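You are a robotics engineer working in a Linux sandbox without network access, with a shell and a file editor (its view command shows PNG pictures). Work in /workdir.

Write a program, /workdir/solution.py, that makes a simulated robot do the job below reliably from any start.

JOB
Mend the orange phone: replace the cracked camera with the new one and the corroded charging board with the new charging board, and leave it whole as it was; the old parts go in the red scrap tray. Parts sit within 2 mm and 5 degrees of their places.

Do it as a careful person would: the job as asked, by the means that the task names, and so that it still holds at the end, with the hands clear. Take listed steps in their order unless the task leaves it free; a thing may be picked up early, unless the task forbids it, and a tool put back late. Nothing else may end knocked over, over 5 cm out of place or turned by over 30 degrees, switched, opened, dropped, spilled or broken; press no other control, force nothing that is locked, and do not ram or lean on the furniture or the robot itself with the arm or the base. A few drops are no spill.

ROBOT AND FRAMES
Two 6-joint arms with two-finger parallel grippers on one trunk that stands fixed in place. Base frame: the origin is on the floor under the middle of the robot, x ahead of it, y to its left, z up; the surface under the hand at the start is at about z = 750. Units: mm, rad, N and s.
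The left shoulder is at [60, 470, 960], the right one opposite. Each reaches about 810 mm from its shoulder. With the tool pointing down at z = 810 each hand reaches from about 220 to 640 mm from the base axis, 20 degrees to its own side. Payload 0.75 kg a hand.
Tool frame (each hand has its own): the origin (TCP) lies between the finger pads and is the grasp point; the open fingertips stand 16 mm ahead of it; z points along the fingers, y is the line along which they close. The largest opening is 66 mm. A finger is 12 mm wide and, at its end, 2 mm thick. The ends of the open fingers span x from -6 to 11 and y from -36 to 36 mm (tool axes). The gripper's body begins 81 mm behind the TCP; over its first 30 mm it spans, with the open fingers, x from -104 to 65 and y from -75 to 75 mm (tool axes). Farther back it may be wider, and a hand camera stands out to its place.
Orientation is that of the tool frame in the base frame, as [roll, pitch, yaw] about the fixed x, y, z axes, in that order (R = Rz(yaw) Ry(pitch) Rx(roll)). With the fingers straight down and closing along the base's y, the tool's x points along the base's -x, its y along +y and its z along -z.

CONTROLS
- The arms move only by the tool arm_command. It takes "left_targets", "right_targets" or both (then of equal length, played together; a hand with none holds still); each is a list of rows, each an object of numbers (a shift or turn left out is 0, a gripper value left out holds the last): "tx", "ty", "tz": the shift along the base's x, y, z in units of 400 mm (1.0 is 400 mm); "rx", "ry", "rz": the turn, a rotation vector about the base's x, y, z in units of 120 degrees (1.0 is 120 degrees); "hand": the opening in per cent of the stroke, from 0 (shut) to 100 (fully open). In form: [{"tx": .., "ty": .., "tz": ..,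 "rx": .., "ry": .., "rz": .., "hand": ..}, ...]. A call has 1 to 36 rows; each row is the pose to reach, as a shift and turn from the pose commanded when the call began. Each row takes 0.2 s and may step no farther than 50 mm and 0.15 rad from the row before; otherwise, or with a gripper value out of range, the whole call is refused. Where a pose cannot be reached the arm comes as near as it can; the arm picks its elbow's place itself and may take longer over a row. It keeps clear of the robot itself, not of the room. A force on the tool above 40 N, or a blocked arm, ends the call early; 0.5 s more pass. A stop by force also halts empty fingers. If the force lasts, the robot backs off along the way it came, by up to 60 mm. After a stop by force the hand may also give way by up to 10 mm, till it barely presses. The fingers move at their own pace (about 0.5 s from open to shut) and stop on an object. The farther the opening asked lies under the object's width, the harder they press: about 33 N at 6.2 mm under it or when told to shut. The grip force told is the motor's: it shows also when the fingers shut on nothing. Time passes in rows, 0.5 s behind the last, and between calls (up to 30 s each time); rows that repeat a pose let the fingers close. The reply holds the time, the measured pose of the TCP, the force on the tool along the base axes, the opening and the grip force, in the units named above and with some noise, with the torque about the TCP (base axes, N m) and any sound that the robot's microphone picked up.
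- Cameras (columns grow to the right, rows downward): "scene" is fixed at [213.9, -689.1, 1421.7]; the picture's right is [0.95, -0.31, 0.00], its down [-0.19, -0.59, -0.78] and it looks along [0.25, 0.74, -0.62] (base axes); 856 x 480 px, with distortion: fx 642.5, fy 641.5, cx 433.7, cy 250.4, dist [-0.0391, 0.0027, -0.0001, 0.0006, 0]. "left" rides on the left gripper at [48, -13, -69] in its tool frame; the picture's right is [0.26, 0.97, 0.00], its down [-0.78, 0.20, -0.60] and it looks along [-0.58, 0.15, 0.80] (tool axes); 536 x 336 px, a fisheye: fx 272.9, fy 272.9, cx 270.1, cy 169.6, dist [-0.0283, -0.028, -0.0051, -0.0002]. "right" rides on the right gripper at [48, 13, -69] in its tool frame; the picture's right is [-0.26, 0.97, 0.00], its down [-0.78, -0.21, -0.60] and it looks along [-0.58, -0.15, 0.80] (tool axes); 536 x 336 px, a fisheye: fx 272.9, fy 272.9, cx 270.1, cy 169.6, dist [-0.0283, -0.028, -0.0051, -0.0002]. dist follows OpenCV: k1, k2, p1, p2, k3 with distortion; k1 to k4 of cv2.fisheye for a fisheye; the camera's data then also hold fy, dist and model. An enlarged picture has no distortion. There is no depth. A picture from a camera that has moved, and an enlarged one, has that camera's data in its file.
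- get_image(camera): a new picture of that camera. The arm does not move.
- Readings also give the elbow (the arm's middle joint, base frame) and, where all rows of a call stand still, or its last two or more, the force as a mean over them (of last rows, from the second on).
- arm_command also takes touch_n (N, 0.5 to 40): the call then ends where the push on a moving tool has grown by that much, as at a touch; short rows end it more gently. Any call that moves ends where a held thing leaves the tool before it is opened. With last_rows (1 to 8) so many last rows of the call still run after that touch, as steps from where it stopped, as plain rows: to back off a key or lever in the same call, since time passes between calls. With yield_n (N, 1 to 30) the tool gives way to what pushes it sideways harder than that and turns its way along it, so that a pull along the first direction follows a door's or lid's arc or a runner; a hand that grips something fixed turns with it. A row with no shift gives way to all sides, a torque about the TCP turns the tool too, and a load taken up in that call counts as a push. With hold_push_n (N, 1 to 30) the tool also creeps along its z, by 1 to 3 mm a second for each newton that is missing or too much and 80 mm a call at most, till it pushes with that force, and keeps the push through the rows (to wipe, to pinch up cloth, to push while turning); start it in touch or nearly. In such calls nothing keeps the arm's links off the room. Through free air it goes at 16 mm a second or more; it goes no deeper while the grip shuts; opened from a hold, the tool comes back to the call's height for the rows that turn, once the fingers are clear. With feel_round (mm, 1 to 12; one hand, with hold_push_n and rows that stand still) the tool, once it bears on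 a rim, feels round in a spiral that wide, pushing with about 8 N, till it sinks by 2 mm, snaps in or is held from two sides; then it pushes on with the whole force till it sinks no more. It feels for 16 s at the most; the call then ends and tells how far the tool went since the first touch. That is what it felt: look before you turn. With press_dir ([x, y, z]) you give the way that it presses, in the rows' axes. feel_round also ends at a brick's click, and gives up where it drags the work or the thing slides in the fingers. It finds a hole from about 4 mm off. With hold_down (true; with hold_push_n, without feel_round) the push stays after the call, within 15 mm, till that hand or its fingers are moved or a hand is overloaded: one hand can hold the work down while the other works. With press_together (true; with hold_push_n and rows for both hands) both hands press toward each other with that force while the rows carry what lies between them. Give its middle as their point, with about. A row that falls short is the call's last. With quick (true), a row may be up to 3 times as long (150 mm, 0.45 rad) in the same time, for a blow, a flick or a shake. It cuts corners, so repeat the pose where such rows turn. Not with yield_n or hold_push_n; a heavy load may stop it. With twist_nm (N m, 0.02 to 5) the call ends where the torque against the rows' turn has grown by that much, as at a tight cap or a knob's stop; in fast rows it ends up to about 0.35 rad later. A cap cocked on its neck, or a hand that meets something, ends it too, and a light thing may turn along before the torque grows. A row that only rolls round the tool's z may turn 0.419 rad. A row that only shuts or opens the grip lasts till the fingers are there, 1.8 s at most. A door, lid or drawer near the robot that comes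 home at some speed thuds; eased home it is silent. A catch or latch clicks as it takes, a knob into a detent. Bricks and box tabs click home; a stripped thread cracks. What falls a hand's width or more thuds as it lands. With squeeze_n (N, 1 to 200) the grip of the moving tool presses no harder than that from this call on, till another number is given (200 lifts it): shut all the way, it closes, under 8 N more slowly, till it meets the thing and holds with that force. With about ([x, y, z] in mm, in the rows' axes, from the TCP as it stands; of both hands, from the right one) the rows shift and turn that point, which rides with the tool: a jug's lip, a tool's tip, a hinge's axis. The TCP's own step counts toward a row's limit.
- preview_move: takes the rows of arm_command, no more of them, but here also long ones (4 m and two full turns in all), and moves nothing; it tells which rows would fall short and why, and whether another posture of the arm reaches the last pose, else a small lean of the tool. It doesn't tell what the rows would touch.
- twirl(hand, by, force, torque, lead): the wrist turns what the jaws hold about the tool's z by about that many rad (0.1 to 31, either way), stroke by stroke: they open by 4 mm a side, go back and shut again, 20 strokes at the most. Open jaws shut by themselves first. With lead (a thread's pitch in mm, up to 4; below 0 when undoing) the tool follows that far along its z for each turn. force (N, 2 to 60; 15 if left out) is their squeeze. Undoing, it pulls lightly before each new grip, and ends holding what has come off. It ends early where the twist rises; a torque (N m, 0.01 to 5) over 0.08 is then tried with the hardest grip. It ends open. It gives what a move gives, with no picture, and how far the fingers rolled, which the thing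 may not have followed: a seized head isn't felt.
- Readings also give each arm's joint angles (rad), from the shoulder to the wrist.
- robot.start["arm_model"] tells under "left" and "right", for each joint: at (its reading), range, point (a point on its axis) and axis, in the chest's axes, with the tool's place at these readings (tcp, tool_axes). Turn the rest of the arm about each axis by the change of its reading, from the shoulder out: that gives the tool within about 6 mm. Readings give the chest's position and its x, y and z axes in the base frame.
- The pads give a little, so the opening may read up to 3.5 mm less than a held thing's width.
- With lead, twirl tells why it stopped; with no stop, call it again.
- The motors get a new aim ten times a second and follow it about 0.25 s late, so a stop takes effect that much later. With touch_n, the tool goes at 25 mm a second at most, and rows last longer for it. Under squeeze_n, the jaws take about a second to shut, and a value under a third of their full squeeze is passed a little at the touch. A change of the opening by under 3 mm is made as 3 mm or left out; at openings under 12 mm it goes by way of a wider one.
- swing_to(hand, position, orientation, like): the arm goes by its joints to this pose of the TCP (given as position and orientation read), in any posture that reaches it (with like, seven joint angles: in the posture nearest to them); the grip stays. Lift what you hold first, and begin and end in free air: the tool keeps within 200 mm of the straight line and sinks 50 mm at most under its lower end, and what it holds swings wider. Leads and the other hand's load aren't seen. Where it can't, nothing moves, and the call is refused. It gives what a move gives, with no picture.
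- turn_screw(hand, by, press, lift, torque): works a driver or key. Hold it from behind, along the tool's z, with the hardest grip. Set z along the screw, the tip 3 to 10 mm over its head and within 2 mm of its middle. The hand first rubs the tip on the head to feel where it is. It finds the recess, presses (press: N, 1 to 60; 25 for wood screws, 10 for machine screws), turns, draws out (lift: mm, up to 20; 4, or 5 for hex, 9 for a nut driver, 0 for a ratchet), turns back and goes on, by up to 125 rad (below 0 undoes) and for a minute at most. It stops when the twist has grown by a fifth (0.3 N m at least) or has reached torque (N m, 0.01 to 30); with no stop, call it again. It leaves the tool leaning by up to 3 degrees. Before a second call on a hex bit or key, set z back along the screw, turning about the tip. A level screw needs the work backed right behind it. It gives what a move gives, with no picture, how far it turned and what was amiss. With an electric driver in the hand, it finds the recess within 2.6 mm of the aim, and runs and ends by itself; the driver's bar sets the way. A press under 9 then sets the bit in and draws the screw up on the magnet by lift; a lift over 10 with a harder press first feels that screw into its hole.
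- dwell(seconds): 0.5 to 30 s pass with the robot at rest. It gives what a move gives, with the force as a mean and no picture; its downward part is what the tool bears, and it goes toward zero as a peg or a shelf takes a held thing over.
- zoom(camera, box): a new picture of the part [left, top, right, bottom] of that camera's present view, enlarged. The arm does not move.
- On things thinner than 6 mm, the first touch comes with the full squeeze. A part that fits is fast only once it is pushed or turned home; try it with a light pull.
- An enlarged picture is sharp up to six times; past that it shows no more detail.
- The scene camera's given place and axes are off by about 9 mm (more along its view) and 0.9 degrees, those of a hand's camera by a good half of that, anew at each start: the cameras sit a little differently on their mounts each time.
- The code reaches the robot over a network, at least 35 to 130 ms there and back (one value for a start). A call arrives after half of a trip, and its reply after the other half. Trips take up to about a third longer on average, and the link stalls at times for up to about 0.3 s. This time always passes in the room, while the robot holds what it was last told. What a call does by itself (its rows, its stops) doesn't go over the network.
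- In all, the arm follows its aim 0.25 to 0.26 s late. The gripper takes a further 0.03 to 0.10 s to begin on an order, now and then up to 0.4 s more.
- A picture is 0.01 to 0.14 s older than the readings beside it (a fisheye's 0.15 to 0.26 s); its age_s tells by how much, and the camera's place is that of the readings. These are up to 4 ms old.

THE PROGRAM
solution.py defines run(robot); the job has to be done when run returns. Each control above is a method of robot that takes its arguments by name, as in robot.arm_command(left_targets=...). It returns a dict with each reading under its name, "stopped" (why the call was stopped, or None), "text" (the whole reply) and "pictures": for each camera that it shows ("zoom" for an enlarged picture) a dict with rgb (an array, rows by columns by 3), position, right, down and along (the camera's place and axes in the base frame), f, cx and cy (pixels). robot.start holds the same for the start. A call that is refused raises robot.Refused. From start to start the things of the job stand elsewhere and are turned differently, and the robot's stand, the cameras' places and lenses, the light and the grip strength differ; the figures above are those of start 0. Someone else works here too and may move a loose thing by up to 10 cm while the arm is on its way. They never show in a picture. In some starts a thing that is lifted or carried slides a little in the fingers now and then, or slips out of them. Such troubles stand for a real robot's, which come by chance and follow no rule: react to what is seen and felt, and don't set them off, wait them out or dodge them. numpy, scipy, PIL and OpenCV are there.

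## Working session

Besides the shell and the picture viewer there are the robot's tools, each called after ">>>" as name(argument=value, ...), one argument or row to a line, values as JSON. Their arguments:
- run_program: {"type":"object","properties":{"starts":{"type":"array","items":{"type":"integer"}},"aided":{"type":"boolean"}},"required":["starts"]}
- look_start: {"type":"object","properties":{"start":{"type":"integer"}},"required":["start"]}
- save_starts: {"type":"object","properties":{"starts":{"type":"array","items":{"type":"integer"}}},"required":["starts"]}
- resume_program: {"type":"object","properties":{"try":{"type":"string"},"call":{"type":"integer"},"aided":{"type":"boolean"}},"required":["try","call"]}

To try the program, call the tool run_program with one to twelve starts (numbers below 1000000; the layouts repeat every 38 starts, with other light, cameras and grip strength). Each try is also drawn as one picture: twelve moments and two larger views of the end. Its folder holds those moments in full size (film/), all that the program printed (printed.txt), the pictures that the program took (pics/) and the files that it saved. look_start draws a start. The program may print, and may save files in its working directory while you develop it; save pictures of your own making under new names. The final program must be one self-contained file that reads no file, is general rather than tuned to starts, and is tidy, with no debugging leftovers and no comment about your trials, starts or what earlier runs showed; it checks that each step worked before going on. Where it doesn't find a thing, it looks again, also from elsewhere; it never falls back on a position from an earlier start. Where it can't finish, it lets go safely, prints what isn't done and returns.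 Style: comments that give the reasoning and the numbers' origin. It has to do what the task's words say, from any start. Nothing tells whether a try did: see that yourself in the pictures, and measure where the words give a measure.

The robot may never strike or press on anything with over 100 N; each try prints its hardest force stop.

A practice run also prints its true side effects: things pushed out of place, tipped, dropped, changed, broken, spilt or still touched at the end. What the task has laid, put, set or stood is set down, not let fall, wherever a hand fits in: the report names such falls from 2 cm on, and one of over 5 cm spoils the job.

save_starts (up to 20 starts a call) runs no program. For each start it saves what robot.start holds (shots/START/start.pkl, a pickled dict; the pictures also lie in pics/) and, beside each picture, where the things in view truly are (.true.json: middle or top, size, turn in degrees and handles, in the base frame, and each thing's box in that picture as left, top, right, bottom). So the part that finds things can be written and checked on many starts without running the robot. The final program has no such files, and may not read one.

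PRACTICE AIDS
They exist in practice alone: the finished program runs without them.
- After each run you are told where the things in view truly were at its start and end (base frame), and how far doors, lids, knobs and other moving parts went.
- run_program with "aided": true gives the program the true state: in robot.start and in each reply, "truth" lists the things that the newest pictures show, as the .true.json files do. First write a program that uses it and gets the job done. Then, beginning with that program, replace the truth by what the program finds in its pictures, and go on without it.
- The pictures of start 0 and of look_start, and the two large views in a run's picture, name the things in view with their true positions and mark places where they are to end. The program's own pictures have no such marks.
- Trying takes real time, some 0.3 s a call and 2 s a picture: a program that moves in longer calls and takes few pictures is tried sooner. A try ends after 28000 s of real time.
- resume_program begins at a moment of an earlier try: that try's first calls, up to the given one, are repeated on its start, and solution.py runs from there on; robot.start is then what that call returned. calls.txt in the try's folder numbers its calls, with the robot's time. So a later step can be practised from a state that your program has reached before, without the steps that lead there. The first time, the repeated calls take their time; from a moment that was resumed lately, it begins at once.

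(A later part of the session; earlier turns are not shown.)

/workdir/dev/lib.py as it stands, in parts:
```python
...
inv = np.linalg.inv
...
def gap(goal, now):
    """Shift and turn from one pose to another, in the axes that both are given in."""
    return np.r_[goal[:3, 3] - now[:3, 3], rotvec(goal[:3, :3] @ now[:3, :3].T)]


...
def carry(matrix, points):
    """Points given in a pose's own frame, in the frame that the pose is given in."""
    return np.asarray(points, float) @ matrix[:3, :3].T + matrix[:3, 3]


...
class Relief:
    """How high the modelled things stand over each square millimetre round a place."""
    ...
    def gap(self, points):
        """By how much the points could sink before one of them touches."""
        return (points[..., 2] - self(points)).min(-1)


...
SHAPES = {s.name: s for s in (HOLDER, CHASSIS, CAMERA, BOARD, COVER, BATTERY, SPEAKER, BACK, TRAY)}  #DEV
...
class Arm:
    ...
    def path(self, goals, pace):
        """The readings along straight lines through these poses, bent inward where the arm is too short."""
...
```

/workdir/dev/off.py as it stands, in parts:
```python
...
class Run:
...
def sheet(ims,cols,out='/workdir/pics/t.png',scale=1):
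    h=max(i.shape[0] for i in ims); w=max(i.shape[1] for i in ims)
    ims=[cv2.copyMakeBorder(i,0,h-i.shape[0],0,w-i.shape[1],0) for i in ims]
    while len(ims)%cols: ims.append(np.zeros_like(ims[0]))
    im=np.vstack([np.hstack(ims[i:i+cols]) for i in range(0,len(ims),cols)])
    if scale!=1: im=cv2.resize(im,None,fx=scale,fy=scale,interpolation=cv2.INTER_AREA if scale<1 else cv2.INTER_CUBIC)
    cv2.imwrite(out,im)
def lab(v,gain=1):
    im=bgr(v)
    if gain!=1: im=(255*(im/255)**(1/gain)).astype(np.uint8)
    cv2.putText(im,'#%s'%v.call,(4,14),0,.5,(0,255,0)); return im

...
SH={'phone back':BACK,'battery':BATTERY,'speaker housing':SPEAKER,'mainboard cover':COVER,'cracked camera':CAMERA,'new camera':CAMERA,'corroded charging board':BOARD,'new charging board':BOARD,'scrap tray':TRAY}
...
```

```bash
cd /workdir; for s in 94 230 232; do echo "== $s"; grep -E "DROP|MISHAP|STOPPED|PLAN|inspected" runs/041_start$s/out.txt | cut -c1-170 | awk '/DROP|MISHAP/{p=1} p' | tail -32; done
```

```text
== 94
[299] MISHAP dropped on purpose
[311] inspected mainboard cover [-92.82 -69.9    6.19] yaw 11.4 tilt 3.6 |true [-93. -70.   5.] 12 4 0.81
[311] PLAN aside right grip [46.  0.] 0 lean 0 mainboard cover [-120.04  -59.92   -0.  ] yaw 0.0 tilt 0.0  9.4
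[338] PLAN in the scrap tray right grip [51. 17.] 0 lean 18 cracked camera [ 26.13 111.7    4.01] yaw 30.0 tilt 0.0  4.7
[363] PLAN in the phone right grip [51. 17.] 0 lean 18 new camera [51.  17.  32.7] yaw 0.0 tilt 0.0 off [0. 0. 0.]  5.0
[408] PLAN in the scrap tray right grip [-48.   0.] 0 lean 24 corroded charging board [ 61.19 151.74   4.14] yaw 45.0 tilt 0.0  7.0
[424] DROP corroded charging board [-18.24  72.74  47.18] yaw 1
[426] MISHAP dropped on purpose
[436] inspected corroded charging board [-13.04  66.79   4.74] yaw -2.5 tilt 11.2 |true [-13.  67.   0.] -2 11 0.94
[436] PLAN in the scrap tray left grip [-48.   0.] 0 lean 6 corroded charging board [ 61.19 146.74   4.14] yaw -15.0 tilt 0.0  2.6
[486] PLAN in the phone right grip [-48.   0.] 0 lean 0 new charging board [-21.85  -0.    32.8 ] yaw 0.0 tilt 0.0 off [ 0. -0.  0.]  1.6
[525] PLAN in the phone right grip [46.  0.] 0 lean 0 mainboard cover [46.   0.  33.1] yaw 0.0 tilt 0.0 off [0. 0. 0.]  0.5
[542] DROP mainboard cover [ 22.55 -70.37  42.2 ] yaw -0
[544] MISHAP dropped on purpose
[554] inspected mainboard cover [ 16.57 -63.    14.81] yaw 0.7 tilt 22.1 |true [ 22. -64.   0.] 0 11 0.54
[565] inspected mainboard cover [48.18 -6.59 31.75] yaw 179.9 tilt 1.0 off [ 2.18 -6.59 -1.35] |true [ 22. -64.   0.] 0 11 0.55
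[573] inspected mainboard cover [-60.17 -41.14  17.22] yaw -74.5 tilt 68.7 |true [ 22. -64.   0.] 0 11 0.47
[584] inspected mainboard cover [ 22.01 -63.65   5.66] yaw -0.2 tilt 11.0 |true [ 22. -64.   0.] 0 11 0.86
[592] inspected mainboard cover [ 22.09 -63.6    5.56] yaw -0.1 tilt 11.0 |true [ 22. -64.   0.] 0 11 0.85
[603] inspected mainboard cover [ 22.07 -63.64   5.55] yaw -0.1 tilt 11.1 |true [ 22. -64.   0.] 0 11 0.85
[611] inspected mainboard cover [ 22.02 -63.66   5.62] yaw -0.1 tilt 10.9 |true [ 22. -64.   0.] 0 11 0.85
[622] inspected mainboard cover [-60.28 -41.12  16.93] yaw -68.7 tilt 69.1 |true [ 22. -64.   0.] 0 11 0.44
[629] inspected mainboard cover [ -8.67 -57.09  35.82] yaw 2.2 tilt 16.1 |true [ 22. -64.   0.] 0 11 0.44
[640] inspected mainboard cover [-61.5  -41.32  17.84] yaw -91.3 tilt 68.1 |true [ 22. -64.   0.] 0 11 0.44
[648] inspected mainboard cover [ 21.98 -63.66   5.69] yaw -0.2 tilt 11.0 |true [ 22. -64.   0.] 0 11 0.86
[659] inspected mainboard cover [ 22.05 -63.62   5.63] yaw -0.1 tilt 10.9 |true [ 22. -64.   0.] 0 11 0.86
[667] inspected mainboard cover [ 22.03 -63.62   5.66] yaw -0.1 tilt 11.0 |true [ 22. -64.   0.] 0 11 0.85
[678] inspected mainboard cover [ 22.03 -63.66   5.6 ] yaw -0.1 tilt 10.9 |true [ 22. -64.   0.] 0 11 0.82
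[686] inspected mainboard cover [ 22.08 -63.66   5.55] yaw -0.1 tilt 10.8 |true [ 22. -64.   0.] 0 11 0.78
[697] inspected mainboard cover [ 22.18 -63.61   5.49] yaw 0.0 tilt 11.1 |true [ 22. -64.   0.] 0 11 0.86
[705] inspected mainboard cover [ 22.03 -63.65   5.62] yaw -0.1 tilt 10.9 |true [ 22. -64.   0.] 0 11 0.86
[705] STOPPED the mainboard cover is nowhere to be seen
== 230
[419] inspected speaker housing [-138.08  -94.55    6.77] yaw 24.7 tilt 19.0 |true [-101.  -60.    0.] 0 173 0.59
[427] inspected speaker housing [-138.05  -94.47    6.61] yaw 24.7 tilt 19.0 |true [-101.  -60.    0.] 0 173 0.62
[438] inspected speaker housing [-155.57  -98.43   -3.3 ] yaw -152.8 tilt 28.9 |true [-101.  -60.    0.] 0 173 0.85
[446] inspected speaker housing [-104.68  -59.67    4.28] yaw 1.0 tilt 9.7 |true [-101.  -60.    0.] 0 173 0.39
[457] inspected speaker housing [-152.95 -100.21   -6.93] yaw -133.4 tilt 33.3 |true [-101.  -60.    0.] 0 173 0.98
[465] inspected speaker housing [-147.43  -81.7    -2.04] yaw -58.5 tilt 15.5 |true [-101.  -60.    0.] 0 173 0.54
[476] inspected speaker housing [-153.02 -100.26   -8.87] yaw -175.1 tilt 45.0 |true [-101.  -60.    0.] 0 173 0.92
[482] inspected speaker housing [-54.06   4.76  33.62] yaw -179.8 tilt 28.5 off [-3.41  4.76  0.52] |true [-101.  -60.    0.] 0 173 0.39
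[493] inspected speaker housing [-100.66  -61.93    1.41] yaw -178.6 tilt 9.3 |true [-101.  -60.    0.] 0 173 0.51
[501] inspected speaker housing [-100.63  -61.91    1.33] yaw -178.5 tilt 9.5 |true [-101.  -60.    0.] 0 173 0.53
[512] inspected speaker housing [-101.2   -59.76    2.26] yaw 0.1 tilt 8.9 |true [-101.  -60.    0.] 0 173 0.43
[520] inspected speaker housing [-101.24  -59.84    2.11] yaw 179.5 tilt 10.7 |true [-101.  -60.    0.] 0 173 0.51
[520] PLAN aside right grip [-50.7 -18. ] -90 lean 0 speaker housing [-120.23 -149.81   -0.  ] yaw 120.0 tilt 0.0  10.1
[525] MISHAP the speaker housing is not where it was
[536] inspected speaker housing [-146.8   -97.86   -4.51] yaw -150.0 tilt 10.5 |true [-101.  -60.    0.] 0 173 0.77
[545] inspected speaker housing [-55.91  -5.65  38.59] yaw 178.8 tilt 7.2 off [-5.26 -5.65  5.49] |true [-101.  -60.    0.] 0 173 0.43
[553] inspected speaker housing [-100.47  -61.86    1.14] yaw -178.4 tilt 9.3 |true [-101.  -60.    0.] 0 173 0.51
[564] inspected speaker housing [-157.9   -99.65   -3.44] yaw -145.2 tilt 46.6 |true [-101.  -60.    0.] 0 173 0.67
[572] inspected speaker housing [-100.54  -61.9     1.26] yaw -178.5 tilt 9.2 |true [-101.  -60.    0.] 0 173 0.51
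[583] inspected speaker housing [-137.41  -92.75    3.57] yaw 30.1 tilt 28.8 |true [-101.  -60.    0.] 0 173 0.57
[591] inspected speaker housing [-149.21  -81.34    0.97] yaw -60.4 tilt 10.9 |true [-101.  -60.    0.] 0 173 0.55
[602] inspected speaker housing [-155.72  -98.48   -3.2 ] yaw -153.3 tilt 29.4 |true [-101.  -60.    0.] 0 173 0.82
[610] inspected speaker housing [-100.56  -61.91    1.32] yaw -178.5 tilt 9.1 |true [-101.  -60.    0.] 0 173 0.51
[621] inspected speaker housing [-154.24  -98.92   -5.42] yaw -161.6 tilt 32.0 |true [-101.  -60.    0.] 0 173 0.84
[629] inspected speaker housing [-154.86  -99.2    -5.17] yaw -168.6 tilt 36.3 |true [-101.  -60.    0.] 0 173 0.91
[638] inspected speaker housing [-76.76  -9.61  40.82] yaw 173.5 tilt 14.5 |true [-101.  -60.    0.] 0 173 0.20
[646] inspected speaker housing [-100.49  -61.86    1.17] yaw -178.4 tilt 9.2 |true [-101.  -60.    0.] 0 173 0.52
[657] inspected speaker housing [-133.11  -89.86   -6.25] yaw 30.3 tilt 31.7 |true [-101.  -60.    0.] 0 173 0.83
[665] inspected speaker housing [-100.65  -61.92    1.36] yaw -178.5 tilt 9.4 |true [-101.  -60.    0.] 0 173 0.52
[677] inspected speaker housing [-100.97  -61.72    1.78] yaw 179.7 tilt 10.0 |true [-101.  -60.    0.] 0 173 0.50
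[685] inspected speaker housing [-101.14  -59.7     1.96] yaw 179.8 tilt 10.4 |true [-101.  -60.    0.] 0 173 0.50
[685] STOPPED the speaker housing is nowhere to be seen
== 232
[92] MISHAP stopped in row 8 (right hand): the held thing left the tool; the commanded pose is now the measured one
[102] inspected battery [ -1.76 -54.29  17.57] yaw 0.2 tilt 42.7 |true [ -2. -56.  -1.] 0 43 0.81
[102] PLAN aside right grip [-5.  0.] -90 lean 18 battery [-134.92  -75.15   -0.  ] yaw 60.0 tilt 0.0  14.1
[122] DROP battery [-21.71 -57.05  40.05] yaw 8
[124] MISHAP dropped on purpose
[136] inspected battery [-18.66 -66.26   5.1 ] yaw 4.7 tilt 10.6 |true [-19. -67.   0.] 5 11 0.81
[147] inspected battery [-18.46 -66.2    4.83] yaw 4.7 tilt 10.7 |true [-19. -67.   0.] 5 11 0.84
[155] inspected battery [-18.43 -66.2    4.8 ] yaw 4.7 tilt 10.7 |true [-19. -67.   0.] 5 11 0.85
[166] inspected battery [-18.45 -66.22   4.82] yaw 4.7 tilt 10.7 |true [-19. -67.   0.] 5 11 0.85
[174] inspected battery [-18.44 -66.2    4.82] yaw 4.7 tilt 10.6 |true [-19. -67.   0.] 5 11 0.86
[185] inspected battery [-18.43 -66.19   4.77] yaw 4.7 tilt 10.7 |true [-19. -67.   0.] 5 11 0.85
[193] inspected battery [-18.44 -66.21   4.79] yaw 4.7 tilt 10.7 |true [-19. -67.   0.] 5 11 0.85
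[204] inspected battery [-18.5  -66.24   4.89] yaw 4.7 tilt 10.7 |true [-19. -67.   0.] 5 11 0.86
[212] inspected battery [-18.45 -66.2    4.79] yaw 4.7 tilt 10.7 |true [-19. -67.   0.] 5 11 0.86
[223] inspected battery [-18.42 -66.19   4.77] yaw 4.7 tilt 10.7 |true [-19. -67.   0.] 5 11 0.85
[231] inspected battery [-18.44 -66.21   4.83] yaw 4.7 tilt 10.7 |true [-19. -67.   0.] 5 11 0.86
[242] inspected battery [-18.46 -66.2    4.8 ] yaw 4.6 tilt 10.7 |true [-19. -67.   0.] 5 11 0.85
[250] inspected battery [-18.44 -66.21   4.83] yaw 4.6 tilt 10.7 |true [-19. -67.   0.] 5 11 0.85
[261] inspected battery [-18.48 -66.25   4.85] yaw 4.7 tilt 10.7 |true [-19. -67.   0.] 5 11 0.85
[269] inspected battery [-18.45 -66.2    4.8 ] yaw 4.7 tilt 10.7 |true [-19. -67.   0.] 5 11 0.85
[281] inspected battery [-18.47 -66.2    4.84] yaw 4.7 tilt 10.8 |true [-19. -67.   0.] 5 11 0.85
[289] inspected battery [-18.43 -66.19   4.77] yaw 4.7 tilt 10.8 |true [-19. -67.   0.] 5 11 0.85
[289] STOPPED the battery is nowhere to be seen
```

```bash
cd /workdir && for s in 205 233; do echo "== $s"; grep -E "DROP|MISHAP|STOPPED|PLAN|inspected|gripped" runs/041_start$s/out.txt | cut -c1-150 | tail -42; done; cat dev/off.py
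```

```text
== 205
[858] inspected speaker housing [39.75 -0.81 32.95] yaw -179.9 tilt 17.7 |true [-53. -65.   6.] 177 178 0.39
[864] inspected speaker housing [39.77 -1.38 34.94] yaw -176.4 tilt 28.7 |true [-53. -65.   6.] 177 178 0.32
[876] inspected speaker housing [-52.66 -64.97   7.07] yaw -2.8 tilt 3.1 |true [-53. -65.   6.] 177 178 0.46
[884] inspected speaker housing [-57.25 -58.23  18.93] yaw 179.7 tilt 9.7 |true [-53. -65.   6.] 177 178 0.28
[884] PLAN in the phone right grip [-50.7   0. ] -90 lean 0 speaker housing [-50.65   0.    33.1 ] yaw -0.0 tilt 0.0 off [0. 0. 0.]  6.9
[907] gripped 18.1 [0.1 0.1 0.2]
[907] MISHAP the fingers have missed the speaker housing
[918] inspected speaker housing [-123.59 -124.43    6.15] yaw 118.0 tilt 7.4 |true [-53. -65.   6.] 177 178 0.66
[927] inspected speaker housing [-50.73 -16.12  33.23] yaw 6.5 tilt 25.7 |true [-53. -65.   6.] 177 178 0.36
[935] inspected speaker housing [-52.75 -65.02   7.25] yaw -2.6 tilt 3.5 |true [-53. -65.   6.] 177 178 0.47
[946] inspected speaker housing [-114.62 -133.55   -1.59] yaw 119.9 tilt 5.1 |true [-53. -65.   6.] 177 178 0.63
[954] inspected speaker housing [-52.2  -65.61   3.99] yaw 178.0 tilt 3.9 |true [-53. -65.   6.] 177 178 0.45
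[965] inspected speaker housing [-138.07 -126.54    3.13] yaw 29.9 tilt 1.6 |true [-53. -65.   6.] 177 178 0.61
[973] inspected speaker housing [-113.35 -135.53   -1.55] yaw 119.9 tilt 4.7 |true [-53. -65.   6.] 177 178 0.67
[984] inspected speaker housing [-52.5  -67.67   6.26] yaw 178.8 tilt 6.2 |true [-53. -65.   6.] 177 178 0.44
[992] inspected speaker housing [-55.52 -64.86   8.37] yaw -1.3 tilt 14.2 |true [-53. -65.   6.] 177 178 0.34
[1003] inspected speaker housing [-119.45 -134.02    6.61] yaw 119.6 tilt 6.0 |true [-53. -65.   6.] 177 178 0.66
[1011] inspected speaker housing [-138.41 -126.53    2.97] yaw 30.1 tilt 1.4 |true [-53. -65.   6.] 177 178 0.63
[1020] inspected speaker housing [-50.88 -16.1   32.93] yaw 2.4 tilt 20.2 |true [-53. -65.   6.] 177 178 0.38
[1026] inspected speaker housing [-50.65 -15.99  32.56] yaw 2.5 tilt 20.6 off [ -0.   -15.99  -0.54] |true [-53. -65.   6.] 177 178 0.39
[1037] inspected speaker housing [-113.22 -135.41   -1.23] yaw 120.0 tilt 3.6 |true [-53. -65.   6.] 177 178 0.67
[1045] inspected speaker housing [-123.57 -124.53    6.15] yaw 118.1 tilt 7.3 |true [-53. -65.   6.] 177 178 0.68
[1056] inspected speaker housing [-115.89 -134.02    2.95] yaw 118.1 tilt 6.7 |true [-53. -65.   6.] 177 178 0.63
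[1064] inspected speaker housing [-121.72 -124.27    3.35] yaw 118.1 tilt 6.5 |true [-53. -65.   6.] 177 178 0.64
[1064] PLAN in the phone right grip [-50.7   0. ] -90 lean 6 speaker housing [-50.65   0.    33.1 ] yaw -0.0 tilt 0.0 off [0. 0. 0.]  8.4
[1074] gripped 18.1 [ 0.19  0.2  -0.  ]
[1074] MISHAP the fingers have missed the speaker housing
[1085] inspected speaker housing [-118.54 -133.67    6.44] yaw 119.6 tilt 7.0 |true [-53. -65.   6.] 177 178 0.67
[1096] inspected speaker housing [-114.34 -133.63   -0.98] yaw 119.5 tilt 3.5 |true [-53. -65.   6.] 177 178 0.63
[1104] inspected speaker housing [-58.92 -68.3   13.87] yaw -6.1 tilt 9.0 |true [-53. -65.   6.] 177 178 0.28
[1115] inspected speaker housing [-55.26 -65.04   7.  ] yaw -1.3 tilt 15.2 |true [-53. -65.   6.] 177 178 0.33
[1123] inspected speaker housing [-123.63 -124.88    6.39] yaw 118.3 tilt 7.2 |true [-53. -65.   6.] 177 178 0.65
[1123] PLAN in the phone right grip [-50.7 -18. ] -90 lean 6 speaker housing [-50.65   0.    33.1 ] yaw -0.0 tilt 0.0 off [0. 0. 0.]  8.7
[1127] MISHAP the speaker housing is not where it was
[1138] inspected speaker housing [-114.29 -133.83   -0.42] yaw 119.3 tilt 3.2 |true [-53. -65.   6.] 177 178 0.65
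[1149] inspected speaker housing [-118.71 -133.91    6.87] yaw 119.6 tilt 7.0 |true [-53. -65.   6.] 177 178 0.66
[1149] PLAN in the phone right grip [-50.7  18. ] -90 lean 6 speaker housing [-50.65   0.    33.1 ] yaw -0.0 tilt 0.0 off [0. 0. 0.]  8.7
[1163] gripped 17.8 [-0.28 -0.3   0.01]
[1163] MISHAP the fingers have missed the speaker housing
[1174] inspected speaker housing [-114.37 -133.66   -0.99] yaw 119.5 tilt 3.6 |true [-53. -65.   6.] 177 178 0.63
[1185] inspected speaker housing [-114.29 -133.65   -0.84] yaw 119.5 tilt 3.2 |true [-53. -65.   6.] 177 178 0.63
[1193] inspected speaker housing [-113.16 -137.11   -0.79] yaw -61.9 tilt 7.6 |true [-53. -65.   6.] 177 178 0.65
== 233
[455] MISHAP stopped in row 8 (right hand): the held thing left the tool; the commanded pose is now the measured one
[465] inspected new charging board [-18.86  64.46  -0.  ] yaw 4.7 tilt 0.6 |true [-19.  65.  -1.] 5 1 0.91
[465] PLAN in the phone right grip [-52.5   0. ] 90 lean 12 new charging board [-21.85  -0.    32.8 ] yaw 0.0 tilt 0.0 off [-0. -0.  0.]  26.7
[478] gripped 17.0 [0.06 0.13 0.  ]
[481] MISHAP stopped in row 7 (right hand): the held thing left the tool; the commanded pose is now the measured one
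[491] inspected new charging board [-18.89  64.32   0.26] yaw 4.6 tilt 0.7 |true [-19.  65.  -1.] 5 1 0.85
[491] PLAN in the phone right grip [-52.5   0. ] -90 lean 0 new charging board [-21.85  -0.    32.8 ] yaw 0.0 tilt 0.0 off [-0. -0.  0.]  26.8
[502] gripped 9.3 [-0.44  0.69  0.86]
[502] MISHAP the fingers have missed the new charging board
[512] inspected new charging board [-18.8   64.41   0.05] yaw 4.5 tilt 0.9 |true [-18.  65.  -1.] 4 1 0.89
[512] PLAN in the phone right grip [-52.5   0. ] 90 lean 12 new charging board [-21.85  -0.    32.8 ] yaw 0.0 tilt 0.0 off [-0. -0.  0.]  28.2
[528] gripped 17.0 [-0.3   0.08  0.09]
[531] MISHAP stopped in row 12 (right hand): the held thing left the tool; the commanded pose is now the measured one
[541] inspected new charging board [-18.84  64.28  -0.04] yaw 4.5 tilt 0.6 |true [-19.  65.  -1.] 4 1 0.91
[541] PLAN in the phone right grip [-52.5   0. ] -90 lean 0 new charging board [-21.85  -0.    32.8 ] yaw 0.0 tilt 0.0 off [-0. -0.  0.]  28.3
[554] gripped 17.0 [ 0.4   0.23 -0.18]
[558] MISHAP stopped in row 9 (right hand): the held thing left the tool; the commanded pose is now the measured one
[569] inspected new charging board [-19.22  64.21   0.02] yaw 4.7 tilt 0.7 |true [-19.  64.  -1.] 5 1 0.93
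[569] PLAN in the phone right grip [-52.5   0. ] 90 lean 6 new charging board [-21.85  -0.    32.8 ] yaw 0.0 tilt 0.0 off [-0. -0.  0.]  29.8
[585] gripped 17.0 [-0.09  0.05 -0.03]
[588] MISHAP stopped in row 6 (right hand): the held thing left the tool; the commanded pose is now the measured one
[598] inspected new charging board [-19.2   64.14   0.18] yaw 4.6 tilt 0.7 |true [-19.  64.  -1.] 5 1 0.86
[598] PLAN in the phone right grip [-52.5   0. ] -90 lean 0 new charging board [-21.85  -0.    32.8 ] yaw 0.0 tilt 0.0 off [-0. -0.  0.]  29.8
[610] gripped 9.6 [-0.57  0.07  0.79]
[610] MISHAP the fingers have missed the new charging board
[620] inspected new charging board [-19.14  64.24  -0.03] yaw 4.5 tilt 0.9 |true [-19.  64.  -1.] 5 1 0.91
[620] PLAN in the phone right grip [-52.5   0. ] 90 lean 12 new charging board [-21.85  -0.    32.8 ] yaw 0.0 tilt 0.0 off [-0. -0.  0.]  31.2
[631] gripped 17.0 [-0.1  0.  -0.1]
[635] MISHAP stopped in row 7 (right hand): the held thing left the tool; the commanded pose is now the measured one
[645] inspected new charging board [-19.29  64.03  -0.02] yaw 4.3 tilt 0.7 |true [-19.  64.  -1.] 4 1 0.92
[645] PLAN in the phone right grip [-52.5   0. ] -90 lean 0 new charging board [-21.85  -0.    32.8 ] yaw 0.0 tilt 0.0 off [-0. -0.  0.]  31.3
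[657] gripped 10.2 [-0.5   0.17  0.08]
[657] MISHAP the fingers have missed the new charging board
[667] inspected new charging board [-19.35  63.95   0.19] yaw 4.3 tilt 0.8 |true [-19.  64.  -1.] 4 1 0.86
[667] PLAN in the phone right grip [-52.5   0. ] 90 lean 6 new charging board [-21.85  -0.    32.8 ] yaw 0.0 tilt 0.0 off [-0. -0.  0.]  32.8
[692] gripped 17.0 [-0.3  0.   0. ]
[696] MISHAP stopped in row 9 (right hand): the held thing left the tool; the commanded pose is now the measured one
[706] inspected new charging board [-19.54  64.05   0.04] yaw 4.5 tilt 0.8 |true [-19.  64.  -1.] 4 1 0.86
[706] PLAN in the phone right grip [-52.5   0. ] -90 lean 0 new charging board [-21.85  -0.    32.8 ] yaw 0.0 tilt 0.0 off [-0. -0.  0.]  32.8
[720] gripped 17.0 [-0.3   0.07 -0.02]
[724] MISHAP stopped in row 6 (right hand): the held thing left the tool; the commanded pose is now the measured one
[724] STOPPED the new charging board could not be put in the phone
import sys,pickle; sys.path.insert(0,'/workdir/dev')
from lib import *
np.set_printoptions(precision=2,suppress=True,linewidth=200)
class Run:
    def __init__(s,name,first=0):
        s.L=pickle.load(open(f'/workdir/runs/{name}/log.pkl','rb')); s.views={}; s.replies={}; s.parts=[]; n=first
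        for e in s.L:
            if e[0]=='part': s.parts.append(e[1:]); continue
            if e[0] in('fit','follow','settle','start'): continue
            if e[0]=='view':
                if e[1] in s.views: v=s.views[e[1]]; v.pose=e[2]; v.known=True; v.extra=e[3:]; v.fingers=(finger_shape(e[4]),e[3])
                continue
            n+=1; s.replies[n]=e
            for c,p in (e[2].get('pictures') or {}).items():
                v=View(dict(p,rgb=cv2.imdecode(np.frombuffer(p['rgb'],np.uint8),1))); v.call=n; v.known=False; v.truth=e[2].get('truth'); s.views[n]=v
def bgr(v): return np.ascontiguousarray(v.rgb[:,:,::-1])
def rect(v,x0,x1,y0,y1,z,k,ticks=5,gain=1):
    X,Y=np.meshgrid(np.arange(x0,x1,1/k),np.arange(y1,y0,-1/k)); uv=v.pixels(carry(inv(v.pose),np.stack([X,Y,np.full_like(X,z)],-1))).astype(np.float32)
    im=cv2.remap(bgr(v),uv[...,0],uv[...,1],cv2.INTER_CUBIC)
    if gain!=1: im=(255*(im/255)**(1/gain)).astype(np.uint8)
    if ticks:
        for x in np.arange(np.ceil(x0/ticks)*ticks,x1,ticks):
            u=int(round((x-x0)*k)); cv2.line(im,(u,0),(u,6),(0,255,255)); cv2.putText(im,'%g'%x,(u-8,16),0,.36,(0,255,255))
            for y in np.arange(np.ceil(y0/ticks)*ticks,y1,ticks): cv2.circle(im,(u,int(round((y1-y)*k))),1,(255,0,255),-1)
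        for y in np.arange(np.ceil(y0/ticks)*ticks,y1,ticks):
            w=int(round((y1-y)*k)); cv2.line(im,(0,w),(6,w),(0,255,255)); cv2.putText(im,'%g'%y,(8,w+3),0,.36,(0,255,255))
    cv2.putText(im,'#%s z=%g'%(v.call,z),(30,im.shape[0]-6),0,.45,(0,255,0))
    return im
def sheet(ims,cols,out='/workdir/pics/t.png',scale=1):
    h=max(i.shape[0] for i in ims); w=max(i.shape[1] for i in ims)
    ims=[cv2.copyMakeBorder(i,0,h-i.shape[0],0,w-i.shape[1],0) for i in ims]
    while len(ims)%cols: ims.append(np.zeros_like(ims[0]))
    im=np.vstack([np.hstack(ims[i:i+cols]) for i in range(0,len(ims),cols)])
    if scale!=1: im=cv2.resize(im,None,fx=scale,fy=scale,interpolation=cv2.INTER_AREA if scale<1 else cv2.INTER_CUBIC)
    cv2.imwrite(out,im)
def lab(v,gain=1):
    im=bgr(v)
    if gain!=1: im=(255*(im/255)**(1/gain)).astype(np.uint8)
    cv2.putText(im,'#%s'%v.call,(4,14),0,.5,(0,255,0)); return im

I4=np.eye(4); LAST={}
import lib
lib.SHAPES
def _note(kind,*a):
    if kind=='fit': LAST['fit']=a
lib.note=_note
def drawfit(k=1,gain=1.2,crop=None):
    S,X,hit,left,bl=LAST['fit']; out=[]; n=0; pix=np.vstack([v.pixels(carry(A@X,e.points)) for v,A,e in S])
    for v,_,e in S:
        im=lab(v,gain); im=cv2.resize(im,None,fx=k,fy=k,interpolation=cv2.INTER_CUBIC)
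        for p,h in zip(pix[n:n+len(e)],hit[n:n+len(e)]):
            q=((p+.5)*k-.5).round().astype(int)
            if 0<=q[0]<im.shape[1] and 0<=q[1]<im.shape[0]: im[q[1],q[0]]=(0,255,0) if h else (255,0,255)
        if crop:
            c=np.clip((pix[n:n+len(e)].mean(0)*k).astype(int)-crop//2,0,im.shape[0]-crop); im=im[c[1]:c[1]+crop,c[0]:c[0]+crop]
        n+=len(e); out.append(im)
    return out
def hidden(v): return [carry(inv(v.pose)@v.fingers[1],b) for b in v.fingers[0].blocks]
import io
def ck(path):
    class U(pickle.Unpickler):
        def persistent_load(s,p): return None if p=='robot' else lib.SHAPES[p[6:]] if p.startswith('shape') else getattr(lib,p[6:])
    return U(open(path,'rb')).load()[0]
SH={'phone back':BACK,'battery':BATTERY,'speaker housing':SPEAKER,'mainboard cover':COVER,'cracked camera':CAMERA,'new camera':CAMERA,'corroded charging board':BOARD,'new charging board':BOARD,'scrap tray':TRAY}
def refit(R,call,sigma=None,nv=2,kind=None):
    c,k,name,place,share,scene=[p for p in R.parts if p[0]==call and (kind is None or p[1]==kind)][0]
    V=[R.views[n] for n in sorted(R.views) if n<=call][-nv:]
    q,s=measure(V,[(lib.SHAPES[n],p) for n,p in scene],SH[name],place,spread(.02,.02) if sigma is None else sigma)
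    return q,s,V
```

```bash
cd /workdir && cat src/c_xmodel.py && ls runs/041_start232 runs/041_start94 && grep -E "DROP|MISHAP|PLAN" runs/041_start230/out.txt | cut -c1-150 | head -20; grep -E "DROP|MISHAP|PLAN" runs/041_start205/out.txt | cut -c1-150 | sed -n 20,40p;  grep -E "DROP|MISHAP|PLAN|inspected" runs/041_start233/out.txt | cut -c1-150 | sed -n 18,36p
```

```text
# ---------------------------------------------------------------- what the things look like

GRID = 25.0  # the mat's squares
STROKE = 66.0
TIP = 16.0  # the fingertips' place along the tool's z
TIPS = np.array([3.1, 0, TIP])  # their middle; they are 10 mm wide
MAT, ORANGE, DARK, GREY = (90, 160, 205), (255, 130, 55), (35, 35, 38), (95, 95, 95)
RED, WHITE, STEEL, GREEN = (215, 55, 45), (235, 230, 225), (190, 180, 165), (45, 85, 60)
BLUE, COPPER, YELLOW = (35, 75, 170), (215, 125, 35), (235, 200, 70)


def finger_edges(opening):
    """The fingers' outline as the hand camera sees it: tip, far side and back, by triangulation."""
    edges = []
    for side in (-1, 1):
        def point(x, y, z):
            return x, side * (opening / 2 + y), z
        lines = [(point(8.16, 0, TIP), point(-1.94, 0, TIP)),
                 (point(-1.94, 0, TIP), point(-14.73, 3.55, -20)),
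                 (point(12.69, 15.1, -10), point(8.16, 1.28, TIP))]
        edges += [Edges.line(*line[::-side], (-1, -1, -1), pitch) for line, pitch in zip(lines, (0.4, 1.0, 1.0))]
    return Edges.join(edges)


def finger_shape(opening):
    """What the fingers hide, with a little to spare."""
    blocks = []
    for side in (-1, 1):
        low, high = ring(-2.6, 8.9, -0.6, 2.2, TIP + 0.6), ring(-29.5, 23, 6.5, 45, -58)
        blocks.append([(rim + [0, opening / 2, 0]) * [1, side, 1] for rim in (low, high)] + [None])
    return Shape("fingers", *blocks)


def hand_points(opening):
    """Points on the fingers' edges, the hand camera and the gripper's body, to keep clear of things."""
    rises = np.array([0, 2, 4, 7, 10, 14, 18, 23, 28, 34, 42])[:, None, None]
    section = np.array([(0, 0), (0.5, 0), (1, 0), (0, 1), (0.25, 1), (0.5, 1), (0.75, 1), (1, 1)])
    across, outward = section.T[:, None, :, None]
    x = -2 + 10.2 * across + rises * (0.53 * across - 0.36)
    y = (opening / 2 + 0.1 * rises + outward * (2 + 0.42 * rises)) * np.array([-1, 1])
    fingers = np.stack(np.broadcast_arrays(x, y, TIP - rises), -1).reshape(-1, 3)
    return np.vstack([fingers, ring(26, 70, -35, 35, -66, 20), ring(-104, 65, -75, 75, -81)])


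def grid_edges(middle, half):
    """The mat's lines in a square round a place."""
    lines = []
    for k in (0, 1):
        for place in np.arange(GRID * np.ceil((middle[k] - half) / GRID), middle[k] + half, GRID):
            ends = np.array([[place, middle[1 - k] - half, 0], [place, middle[1 - k] + half, 0]])
            lines.append(Edges.line(*(ends[:, [1, 0, 2]] if k else ends), [np.nan] * 3, 4.0))
    return Edges.join(lines)


def mirrored(*blocks, axis=1):
    """These blocks and their mirror images."""
    flip = np.where(np.arange(3) == axis, -1, 1)
    return blocks + tuple((low * flip, high * flip, colour) for low, high, colour in blocks)


def label(x, y, z, colour):
    """A flat patch of colour."""
    return block(x, y, (z - 0.1, z), colour)


# The phone's parts as they sit in it, measured by triangulation from many hand-camera pictures:
# the origin lies on the mat under the phone's middle, and x points to the camera's end.
HOLDER = Shape(
    "holder",
    block((-85, 85), (-51, 51), (0, 8), GREY, 6),  # its plate
    block((-67, 67), (-32, 32), (31.6, 32.3), DARK, 8),  # the phone's screen, face down
    *mirrored(*mirrored(block((17, 27), (32.4, 38.2), (31.6, 32), RED),  # four jaws and four screws
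                        block((17, 27), (32, 39), (8, 29), None),
                        disc(78, 44, 5, (8, 9), None)), axis=0),
    blunt=1, pitch=1.5)
CHASSIS = Shape(
    "chassis",
    block((-65, 65), (-30, 30), (32.6, 32.7), STEEL, 6),
    *mirrored(block((-62.1, -61.1), (8, 24), (32.7, 33.5), DARK),  # the ribs between the seats
              block((-41.4, -39.8), (8, 24), (32.7, 33.4), DARK),
              block((-60.9, -41.8), (24.3, 27), (32.7, 33.4), DARK),
              block((-37.7, -36.2), (8, 27), (32.7, 33.4), DARK),
              block((26.2, 27.7), (8, 27), (32.7, 33.4), DARK),
              block((-30, 20), (27.3, 31), (32.7, 33.2), DARK)),
    *mirrored(block((64.4, 66), (-20, 20), (32.7, 33.2), DARK), axis=0),
    block((30, 44.8), (-27, 27), (32.7, 33.5), GREEN),  # the mainboard, round the camera's seat
    block((57.3, 62), (-27, 27), (32.7, 33.5), GREEN),
    block((40, 60), (-27, 10.7), (32.7, 33.5), GREEN),
    block((40, 60), (23.3, 27), (32.7, 33.5), GREEN),
    block((44, 59), (-14, 4), (33.5, 34.8), STEEL),  # its shields and its socket
    block((34, 46), (-25, -16), (33.5, 34.6), STEEL),
    block((31, 35), (-6, 6), (33.5, 34.2), DARK),
    pitch=1.5)
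CAMERA = Shape(
    "camera",
    block((45.1, 56.9), (11.1, 22.9), (32.7, 36.6), STEEL),
    disc(51, 17, 4.5, (36.6, 37.5), DARK),
    pitch=0.5)
BOARD = Shape(
    "board",
    block((-60.7, -41.7), (-24, 24), (32.8, 33.5), BLUE),
    block((-52.5, -43.5), (-10, 10), (33.5, 36.4), STEEL),  # its can, its port and its flat cable
    block((-62, -54.2), (-4, 4), (33.5, 36.1), STEEL),
    label((-41.7, 18.3), (-6, 6), 32.95, COPPER))
COVER = Shape(
    "cover",
    block((28, 64), (-29, 29), (33.1, 37.8), DARK, 1),
    label((32, 60), (-17, 8), 38, STEEL),
    label((32, 49), (-25, -10), 38, STEEL))
BATTERY = Shape(
    "battery",
    block((-36, 26), (-27, 27), (33.5, 37.6), DARK, 1.5),
    label((11.7, 25.1), (-25, 25), 38.1, YELLOW),
    label((-29.1, -21.6), (-21.6, 10), 38.1, WHITE))
SPEAKER = Shape(
    "speaker",
    block((-63.6, -37.7), (-29, 29), (33.1, 37.8), DARK, 1),
    label((-58.5, -44.5), (6.1, 24.2), 38, STEEL),
    label((-59.5, -53.5), (-7.8, -3.8), 38, STEEL),
    label((-59.5, -53.5), (-15.8, -11.8), 38, STEEL))
BACK = Shape(
    "back",
    block((-67, 67), (-32, 32), (33.1, 39), ORANGE, 8),
    disc(51, 17, 7, (39.4, 39.55), WHITE),  # the camera's ring, its glass and the flash
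    disc(51, 17, 5, (39.55, 39.6), None),
    disc(55, 4, 2, (39.4, 39.5), WHITE))
# The tray's edges are rounded, so its outline lies a little inside its 100 x 124 x 20 mm.
TRAY = Shape(
    "tray",
    block((-46, 46), (-58, 58), (0, 4), RED),
    *mirrored(block((-43, 43), (57.5, 61.3), (1.8, 19.2), RED)),
    *mirrored(block((45.5, 49.3), (-55, 55), (1.8, 19.2), RED),
              *mirrored(block((42, 50), (54, 62), (0, 20), None)), axis=0),
    pitch=2.0)
SHAPES = {s.name: s for s in (HOLDER, CHASSIS, CAMERA, BOARD, COVER, BATTERY, SPEAKER, BACK, TRAY)}  #DEV
runs/041_start232:
calls.txt
ck_51.pkl
ck_75.pkl
film
film.png
log.pkl
out.txt
pics
printed.txt
solution.py

runs/041_start94:
calls.txt
ck_194.pkl
ck_218.pkl
ck_338.pkl
ck_363.pkl
ck_408.pkl
ck_486.pkl
ck_51.pkl
ck_525.pkl
ck_76.pkl
film
film.png
log.pkl
out.txt
pics
printed.txt
solution.py
[51] PLAN aside right grip [0. 0.] 0 lean 0 phone back [  -0.16 -105.      0.  ] yaw 0.0 tilt 0.0  1.3
[84] PLAN aside right grip [-5.  0.] 0 lean 0 battery [-135.14  -89.79   -0.  ] yaw 30.0 tilt 0.0  1.7
[111] PLAN aside right grip [-50.7   0. ] 0 lean 0 speaker housing [ -90.23 -149.86   -0.  ] yaw 30.0 tilt 0.0  1.7
[127] DROP speaker housing [-50.91 -45.87  47.14] yaw 0
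[129] MISHAP dropped on purpose
[139] PLAN aside right grip [-50.7   0. ] -90 lean 18 speaker housing [-120.23 -149.81   -0.  ] yaw 120.0 tilt 0.0  12.1
[161] DROP speaker housing [-65.42 -51.27  39.13] yaw -8
[163] MISHAP dropped on purpose
[175] PLAN aside right grip [-50.7   0. ] -90 lean 18 speaker housing [-120.23 -149.81   -0.  ] yaw 120.0 tilt 0.0  12.8
[193] DROP speaker housing [-81.64 -69.74  37.95] yaw 20
[195] MISHAP dropped on purpose
[355] PLAN aside right grip [-50.7   0. ] 0 lean 0 speaker housing [ -90.23 -149.86   -0.  ] yaw 30.0 tilt 0.0  16.0
[356] MISHAP a row fell short
[359] PLAN aside right grip [-50.7   0. ] 0 lean 0 speaker housing [ -90.23 -149.86   -0.  ] yaw 30.0 tilt 0.0  17.5
[363] MISHAP the speaker housing is not where it was
[520] PLAN aside right grip [-50.7 -18. ] -90 lean 0 speaker housing [-120.23 -149.81   -0.  ] yaw 120.0 tilt 0.0  10.1
[525] MISHAP the speaker housing is not where it was
[358] PLAN aside right grip [46.  0.] -90 lean 24 mainboard cover [-135.04  -44.88   -0.  ] yaw 120.0 tilt 0.0  16.2
[378] DROP mainboard cover [-47.64 -53.68  47.32] yaw 58
[380] MISHAP dropped on purpose
[392] PLAN aside right grip [46.  0.] 0 lean 0 mainboard cover [-120.03  -29.89   -0.  ] yaw 0.0 tilt 0.0  7.8
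[420] PLAN in the scrap tray right grip [51. 17.] 0 lean 24 cracked camera [ 40.08 125.16   4.01] yaw 45.0 tilt 0.0  7.2
[444] PLAN in the phone right grip [51. 17.] 90 lean 12 new camera [51.  17.  32.7] yaw -0.0 tilt 0.0 off [-0.  0.  0.]  5.8
[531] PLAN down on the way right grip [-48.   0.] 0 lean 0 corroded charging board [-89.93  75.08  -0.  ] yaw 0.0 tilt 0.0  8.7
[556] PLAN in the scrap tray left grip [-48.   0.] 0 lean 12 corroded charging board [ 79.98 139.26   4.02] yaw -45.0 tilt 0.0  3.0
[593] PLAN in the phone right grip [-48.   0.] 0 lean 6 new charging board [-21.85   0.    32.8 ] yaw -0.0 tilt 0.0 off [0. 0. 0.]  1.8
[641] PLAN in the phone right grip [46.  0.] 0 lean 6 mainboard cover [46.  -0.  33.1] yaw -0.0 tilt 0.0 off [-0. -0.  0.]  0.6
[658] DROP mainboard cover [-19.28 -71.62  41.19] yaw -0
[660] MISHAP dropped on purpose
[670] PLAN in the phone right grip [46.  0.] 90 lean 0 mainboard cover [46.  -0.  33.1] yaw -0.0 tilt 0.0 off [-0. -0.  0.]  6.4
[705] PLAN in the phone right grip [-50.7   0. ] 0 lean 0 speaker housing [-50.65   0.    33.1 ] yaw -0.0 tilt 0.0 off [0. 0. 0.]  2.3
[723] DROP speaker housing [-50.4  -32.84  45.8 ] yaw -0
[725] MISHAP dropped on purpose
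[884] PLAN in the phone right grip [-50.7   0. ] -90 lean 0 speaker housing [-50.65   0.    33.1 ] yaw -0.0 tilt 0.0 off [0. 0. 0.]  6.9
[907] MISHAP the fingers have missed the speaker housing
[1064] PLAN in the phone right grip [-50.7   0. ] -90 lean 6 speaker housing [-50.65   0.    33.1 ] yaw -0.0 tilt 0.0 off [0. 0. 0.]  8.4
[1074] MISHAP the fingers have missed the speaker housing
[1123] PLAN in the phone right grip [-50.7 -18. ] -90 lean 6 speaker housing [-50.65   0.    33.1 ] yaw -0.0 tilt 0.0 off [0. 0. 0.]  8.7
[291] inspected corroded charging board [-24.26  62.93   5.37] yaw 6.3 tilt 12.4 |true [-24.  64.  -2.] 7 14 0.84
[291] PLAN in the scrap tray right grip [-48.   0.] 0 lean 12 corroded charging board [118.63  91.93   4.04] yaw 60.0 tilt 0.0  6.0
[320] PLAN in the phone right grip [-48.   0.] 0 lean 0 new charging board [-21.85  -0.    32.8 ] yaw 0.0 tilt 0.0 off [-0. -0.  0.]  0.2
[342] DROP new charging board [-21.83  56.66  44.56] yaw 0
[344] MISHAP dropped on purpose
[354] inspected new charging board [-22.16  58.84   6.25] yaw -1.7 tilt 13.2 |true [-22.  60.   0.] -2 14 0.90
[354] PLAN in the phone right grip [-48.   0.] 0 lean 0 new charging board [-21.85  -0.    32.8 ] yaw 0.0 tilt 0.0 off [-0. -0.  0.]  2.6
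[365] MISHAP stopped in row 3 (right hand): the held thing left the tool; the commanded pose is now the measured one
[368] PLAN in the phone right grip [-48.   0.] 0 lean 0 new charging board [-21.85  -0.    32.8 ] yaw 0.0 tilt 0.0 off [-0. -0.  0.]  4.1
[387] DROP new charging board [-21.79  52.23  44.5 ] yaw 0
[389] MISHAP dropped on purpose
[399] inspected new charging board [-18.5   64.05   5.2 ] yaw 4.5 tilt 12.2 |true [-18.  65.  -1.] 5 13 0.89
[399] PLAN in the phone right grip [-48.   0.] 0 lean 0 new charging board [-21.85  -0.    32.8 ] yaw 0.0 tilt 0.0 off [-0. -0.  0.]  5.4
[409] MISHAP the fingers have missed the new charging board
[418] inspected new charging board [-18.62  64.61   0.15] yaw 4.2 tilt 0.6 |true [-18.  65.  -1.] 4 1 0.88
[418] PLAN in the phone right grip [-52.5   0. ] 90 lean 6 new charging board [-21.85  -0.    32.8 ] yaw 0.0 tilt 0.0 off [-0. -0.  0.]  22.5
[432] MISHAP stopped in row 6 (right hand): the held thing left the tool; the commanded pose is now the measured one
[442] inspected new charging board [-18.84  64.5    0.08] yaw 4.6 tilt 0.6 |true [-19.  65.  -1.] 5 1 0.91
[442] PLAN in the phone right grip [-52.5   0. ] 90 lean 12 new charging board [-21.85  -0.    32.8 ] yaw 0.0 tilt 0.0 off [-0. -0.  0.]  25.2
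```

```bash
cd /workdir && cat > /tmp/a1.py <<'EOF'
import sys; sys.path.insert(0,'/workdir/dev')
from off import *
ims=[]
for name,calls in (('041_start232',(136,)),('041_start94',(584,))):
    R=Run(name)
    for call in calls:
        c,k,nm,place,share,scene=[p for p in R.parts if p[0]==call and p[1]=='inspected'][0]
        sh=SH[nm]; sc=[(lib.SHAPES[n],p) for n,p in scene]
        sole,middle=carry(place,sh.sole),carry(place,sh.foot)
        relief=Relief(sc,middle); core=middle+0.6*(sole-middle)
        ph=[p for n,p in scene if n=='holder'][0]
        print(nm,share,(core[:,2]<relief(core)-3).mean(),relief.gap(sole))
        print(np.c_[carry(inv(ph),core),relief(core)][::5])
        V=[R.views[n] for n in sorted(R.views) if n<=call][-4:]
        ims+=[cv2.resize(lab(v,1.3),(536,336)) for v in V[1::2]]
    del R
sheet(ims,2)
EOF
python3 /tmp/a1.py
```

```text
battery 0.8140243902439024 0.3611111111111111 -6.079845491502812
[[ -1.29 -50.91   7.95   8.  ]
 [ -0.32 -62.44   5.79   0.  ]
 [  0.65 -73.96   3.62   5.81]
 [ -1.86 -49.07   8.3    8.  ]
 [-29.41 -51.16   7.95   8.  ]
 [-17.65 -50.2    8.11   8.  ]
 [ -5.89 -49.24   8.27   8.  ]
 [-38.44 -52.62   7.69   0.  ]
 [-36.81 -72.39   3.97   5.81]
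 [-37.78 -60.86   6.14   0.  ]
 [-35.73 -83.23   1.93   5.81]
 [ -5.56 -81.16   2.28   5.81]
 [-17.32 -82.13   2.12   5.81]
 [-29.08 -83.09   1.95   5.81]
 [  1.01 -80.22   2.45   5.81]]
mainboard cover 0.8610709117221418 0.2833333333333333 -20.878526703642756
[[ 32.89 -48.36   8.46   8.  ]
 [ 32.83 -60.14   6.18   0.  ]
 [ 32.76 -71.92   3.91   0.  ]
 [ 32.79 -46.86   8.75   8.  ]
 [ 18.28 -46.55   9.01   8.  ]
 [ 31.03 -46.59   8.83   8.  ]
 [ 11.13 -78.93   2.85   5.77]
 [ 11.19 -67.15   5.13   0.  ]
 [ 11.26 -55.37   7.4    0.  ]
 [ 11.23 -80.43   2.56   5.77]
 [ 25.74 -80.74   2.3    5.77]
 [ 12.99 -80.71   2.49   5.77]]
```

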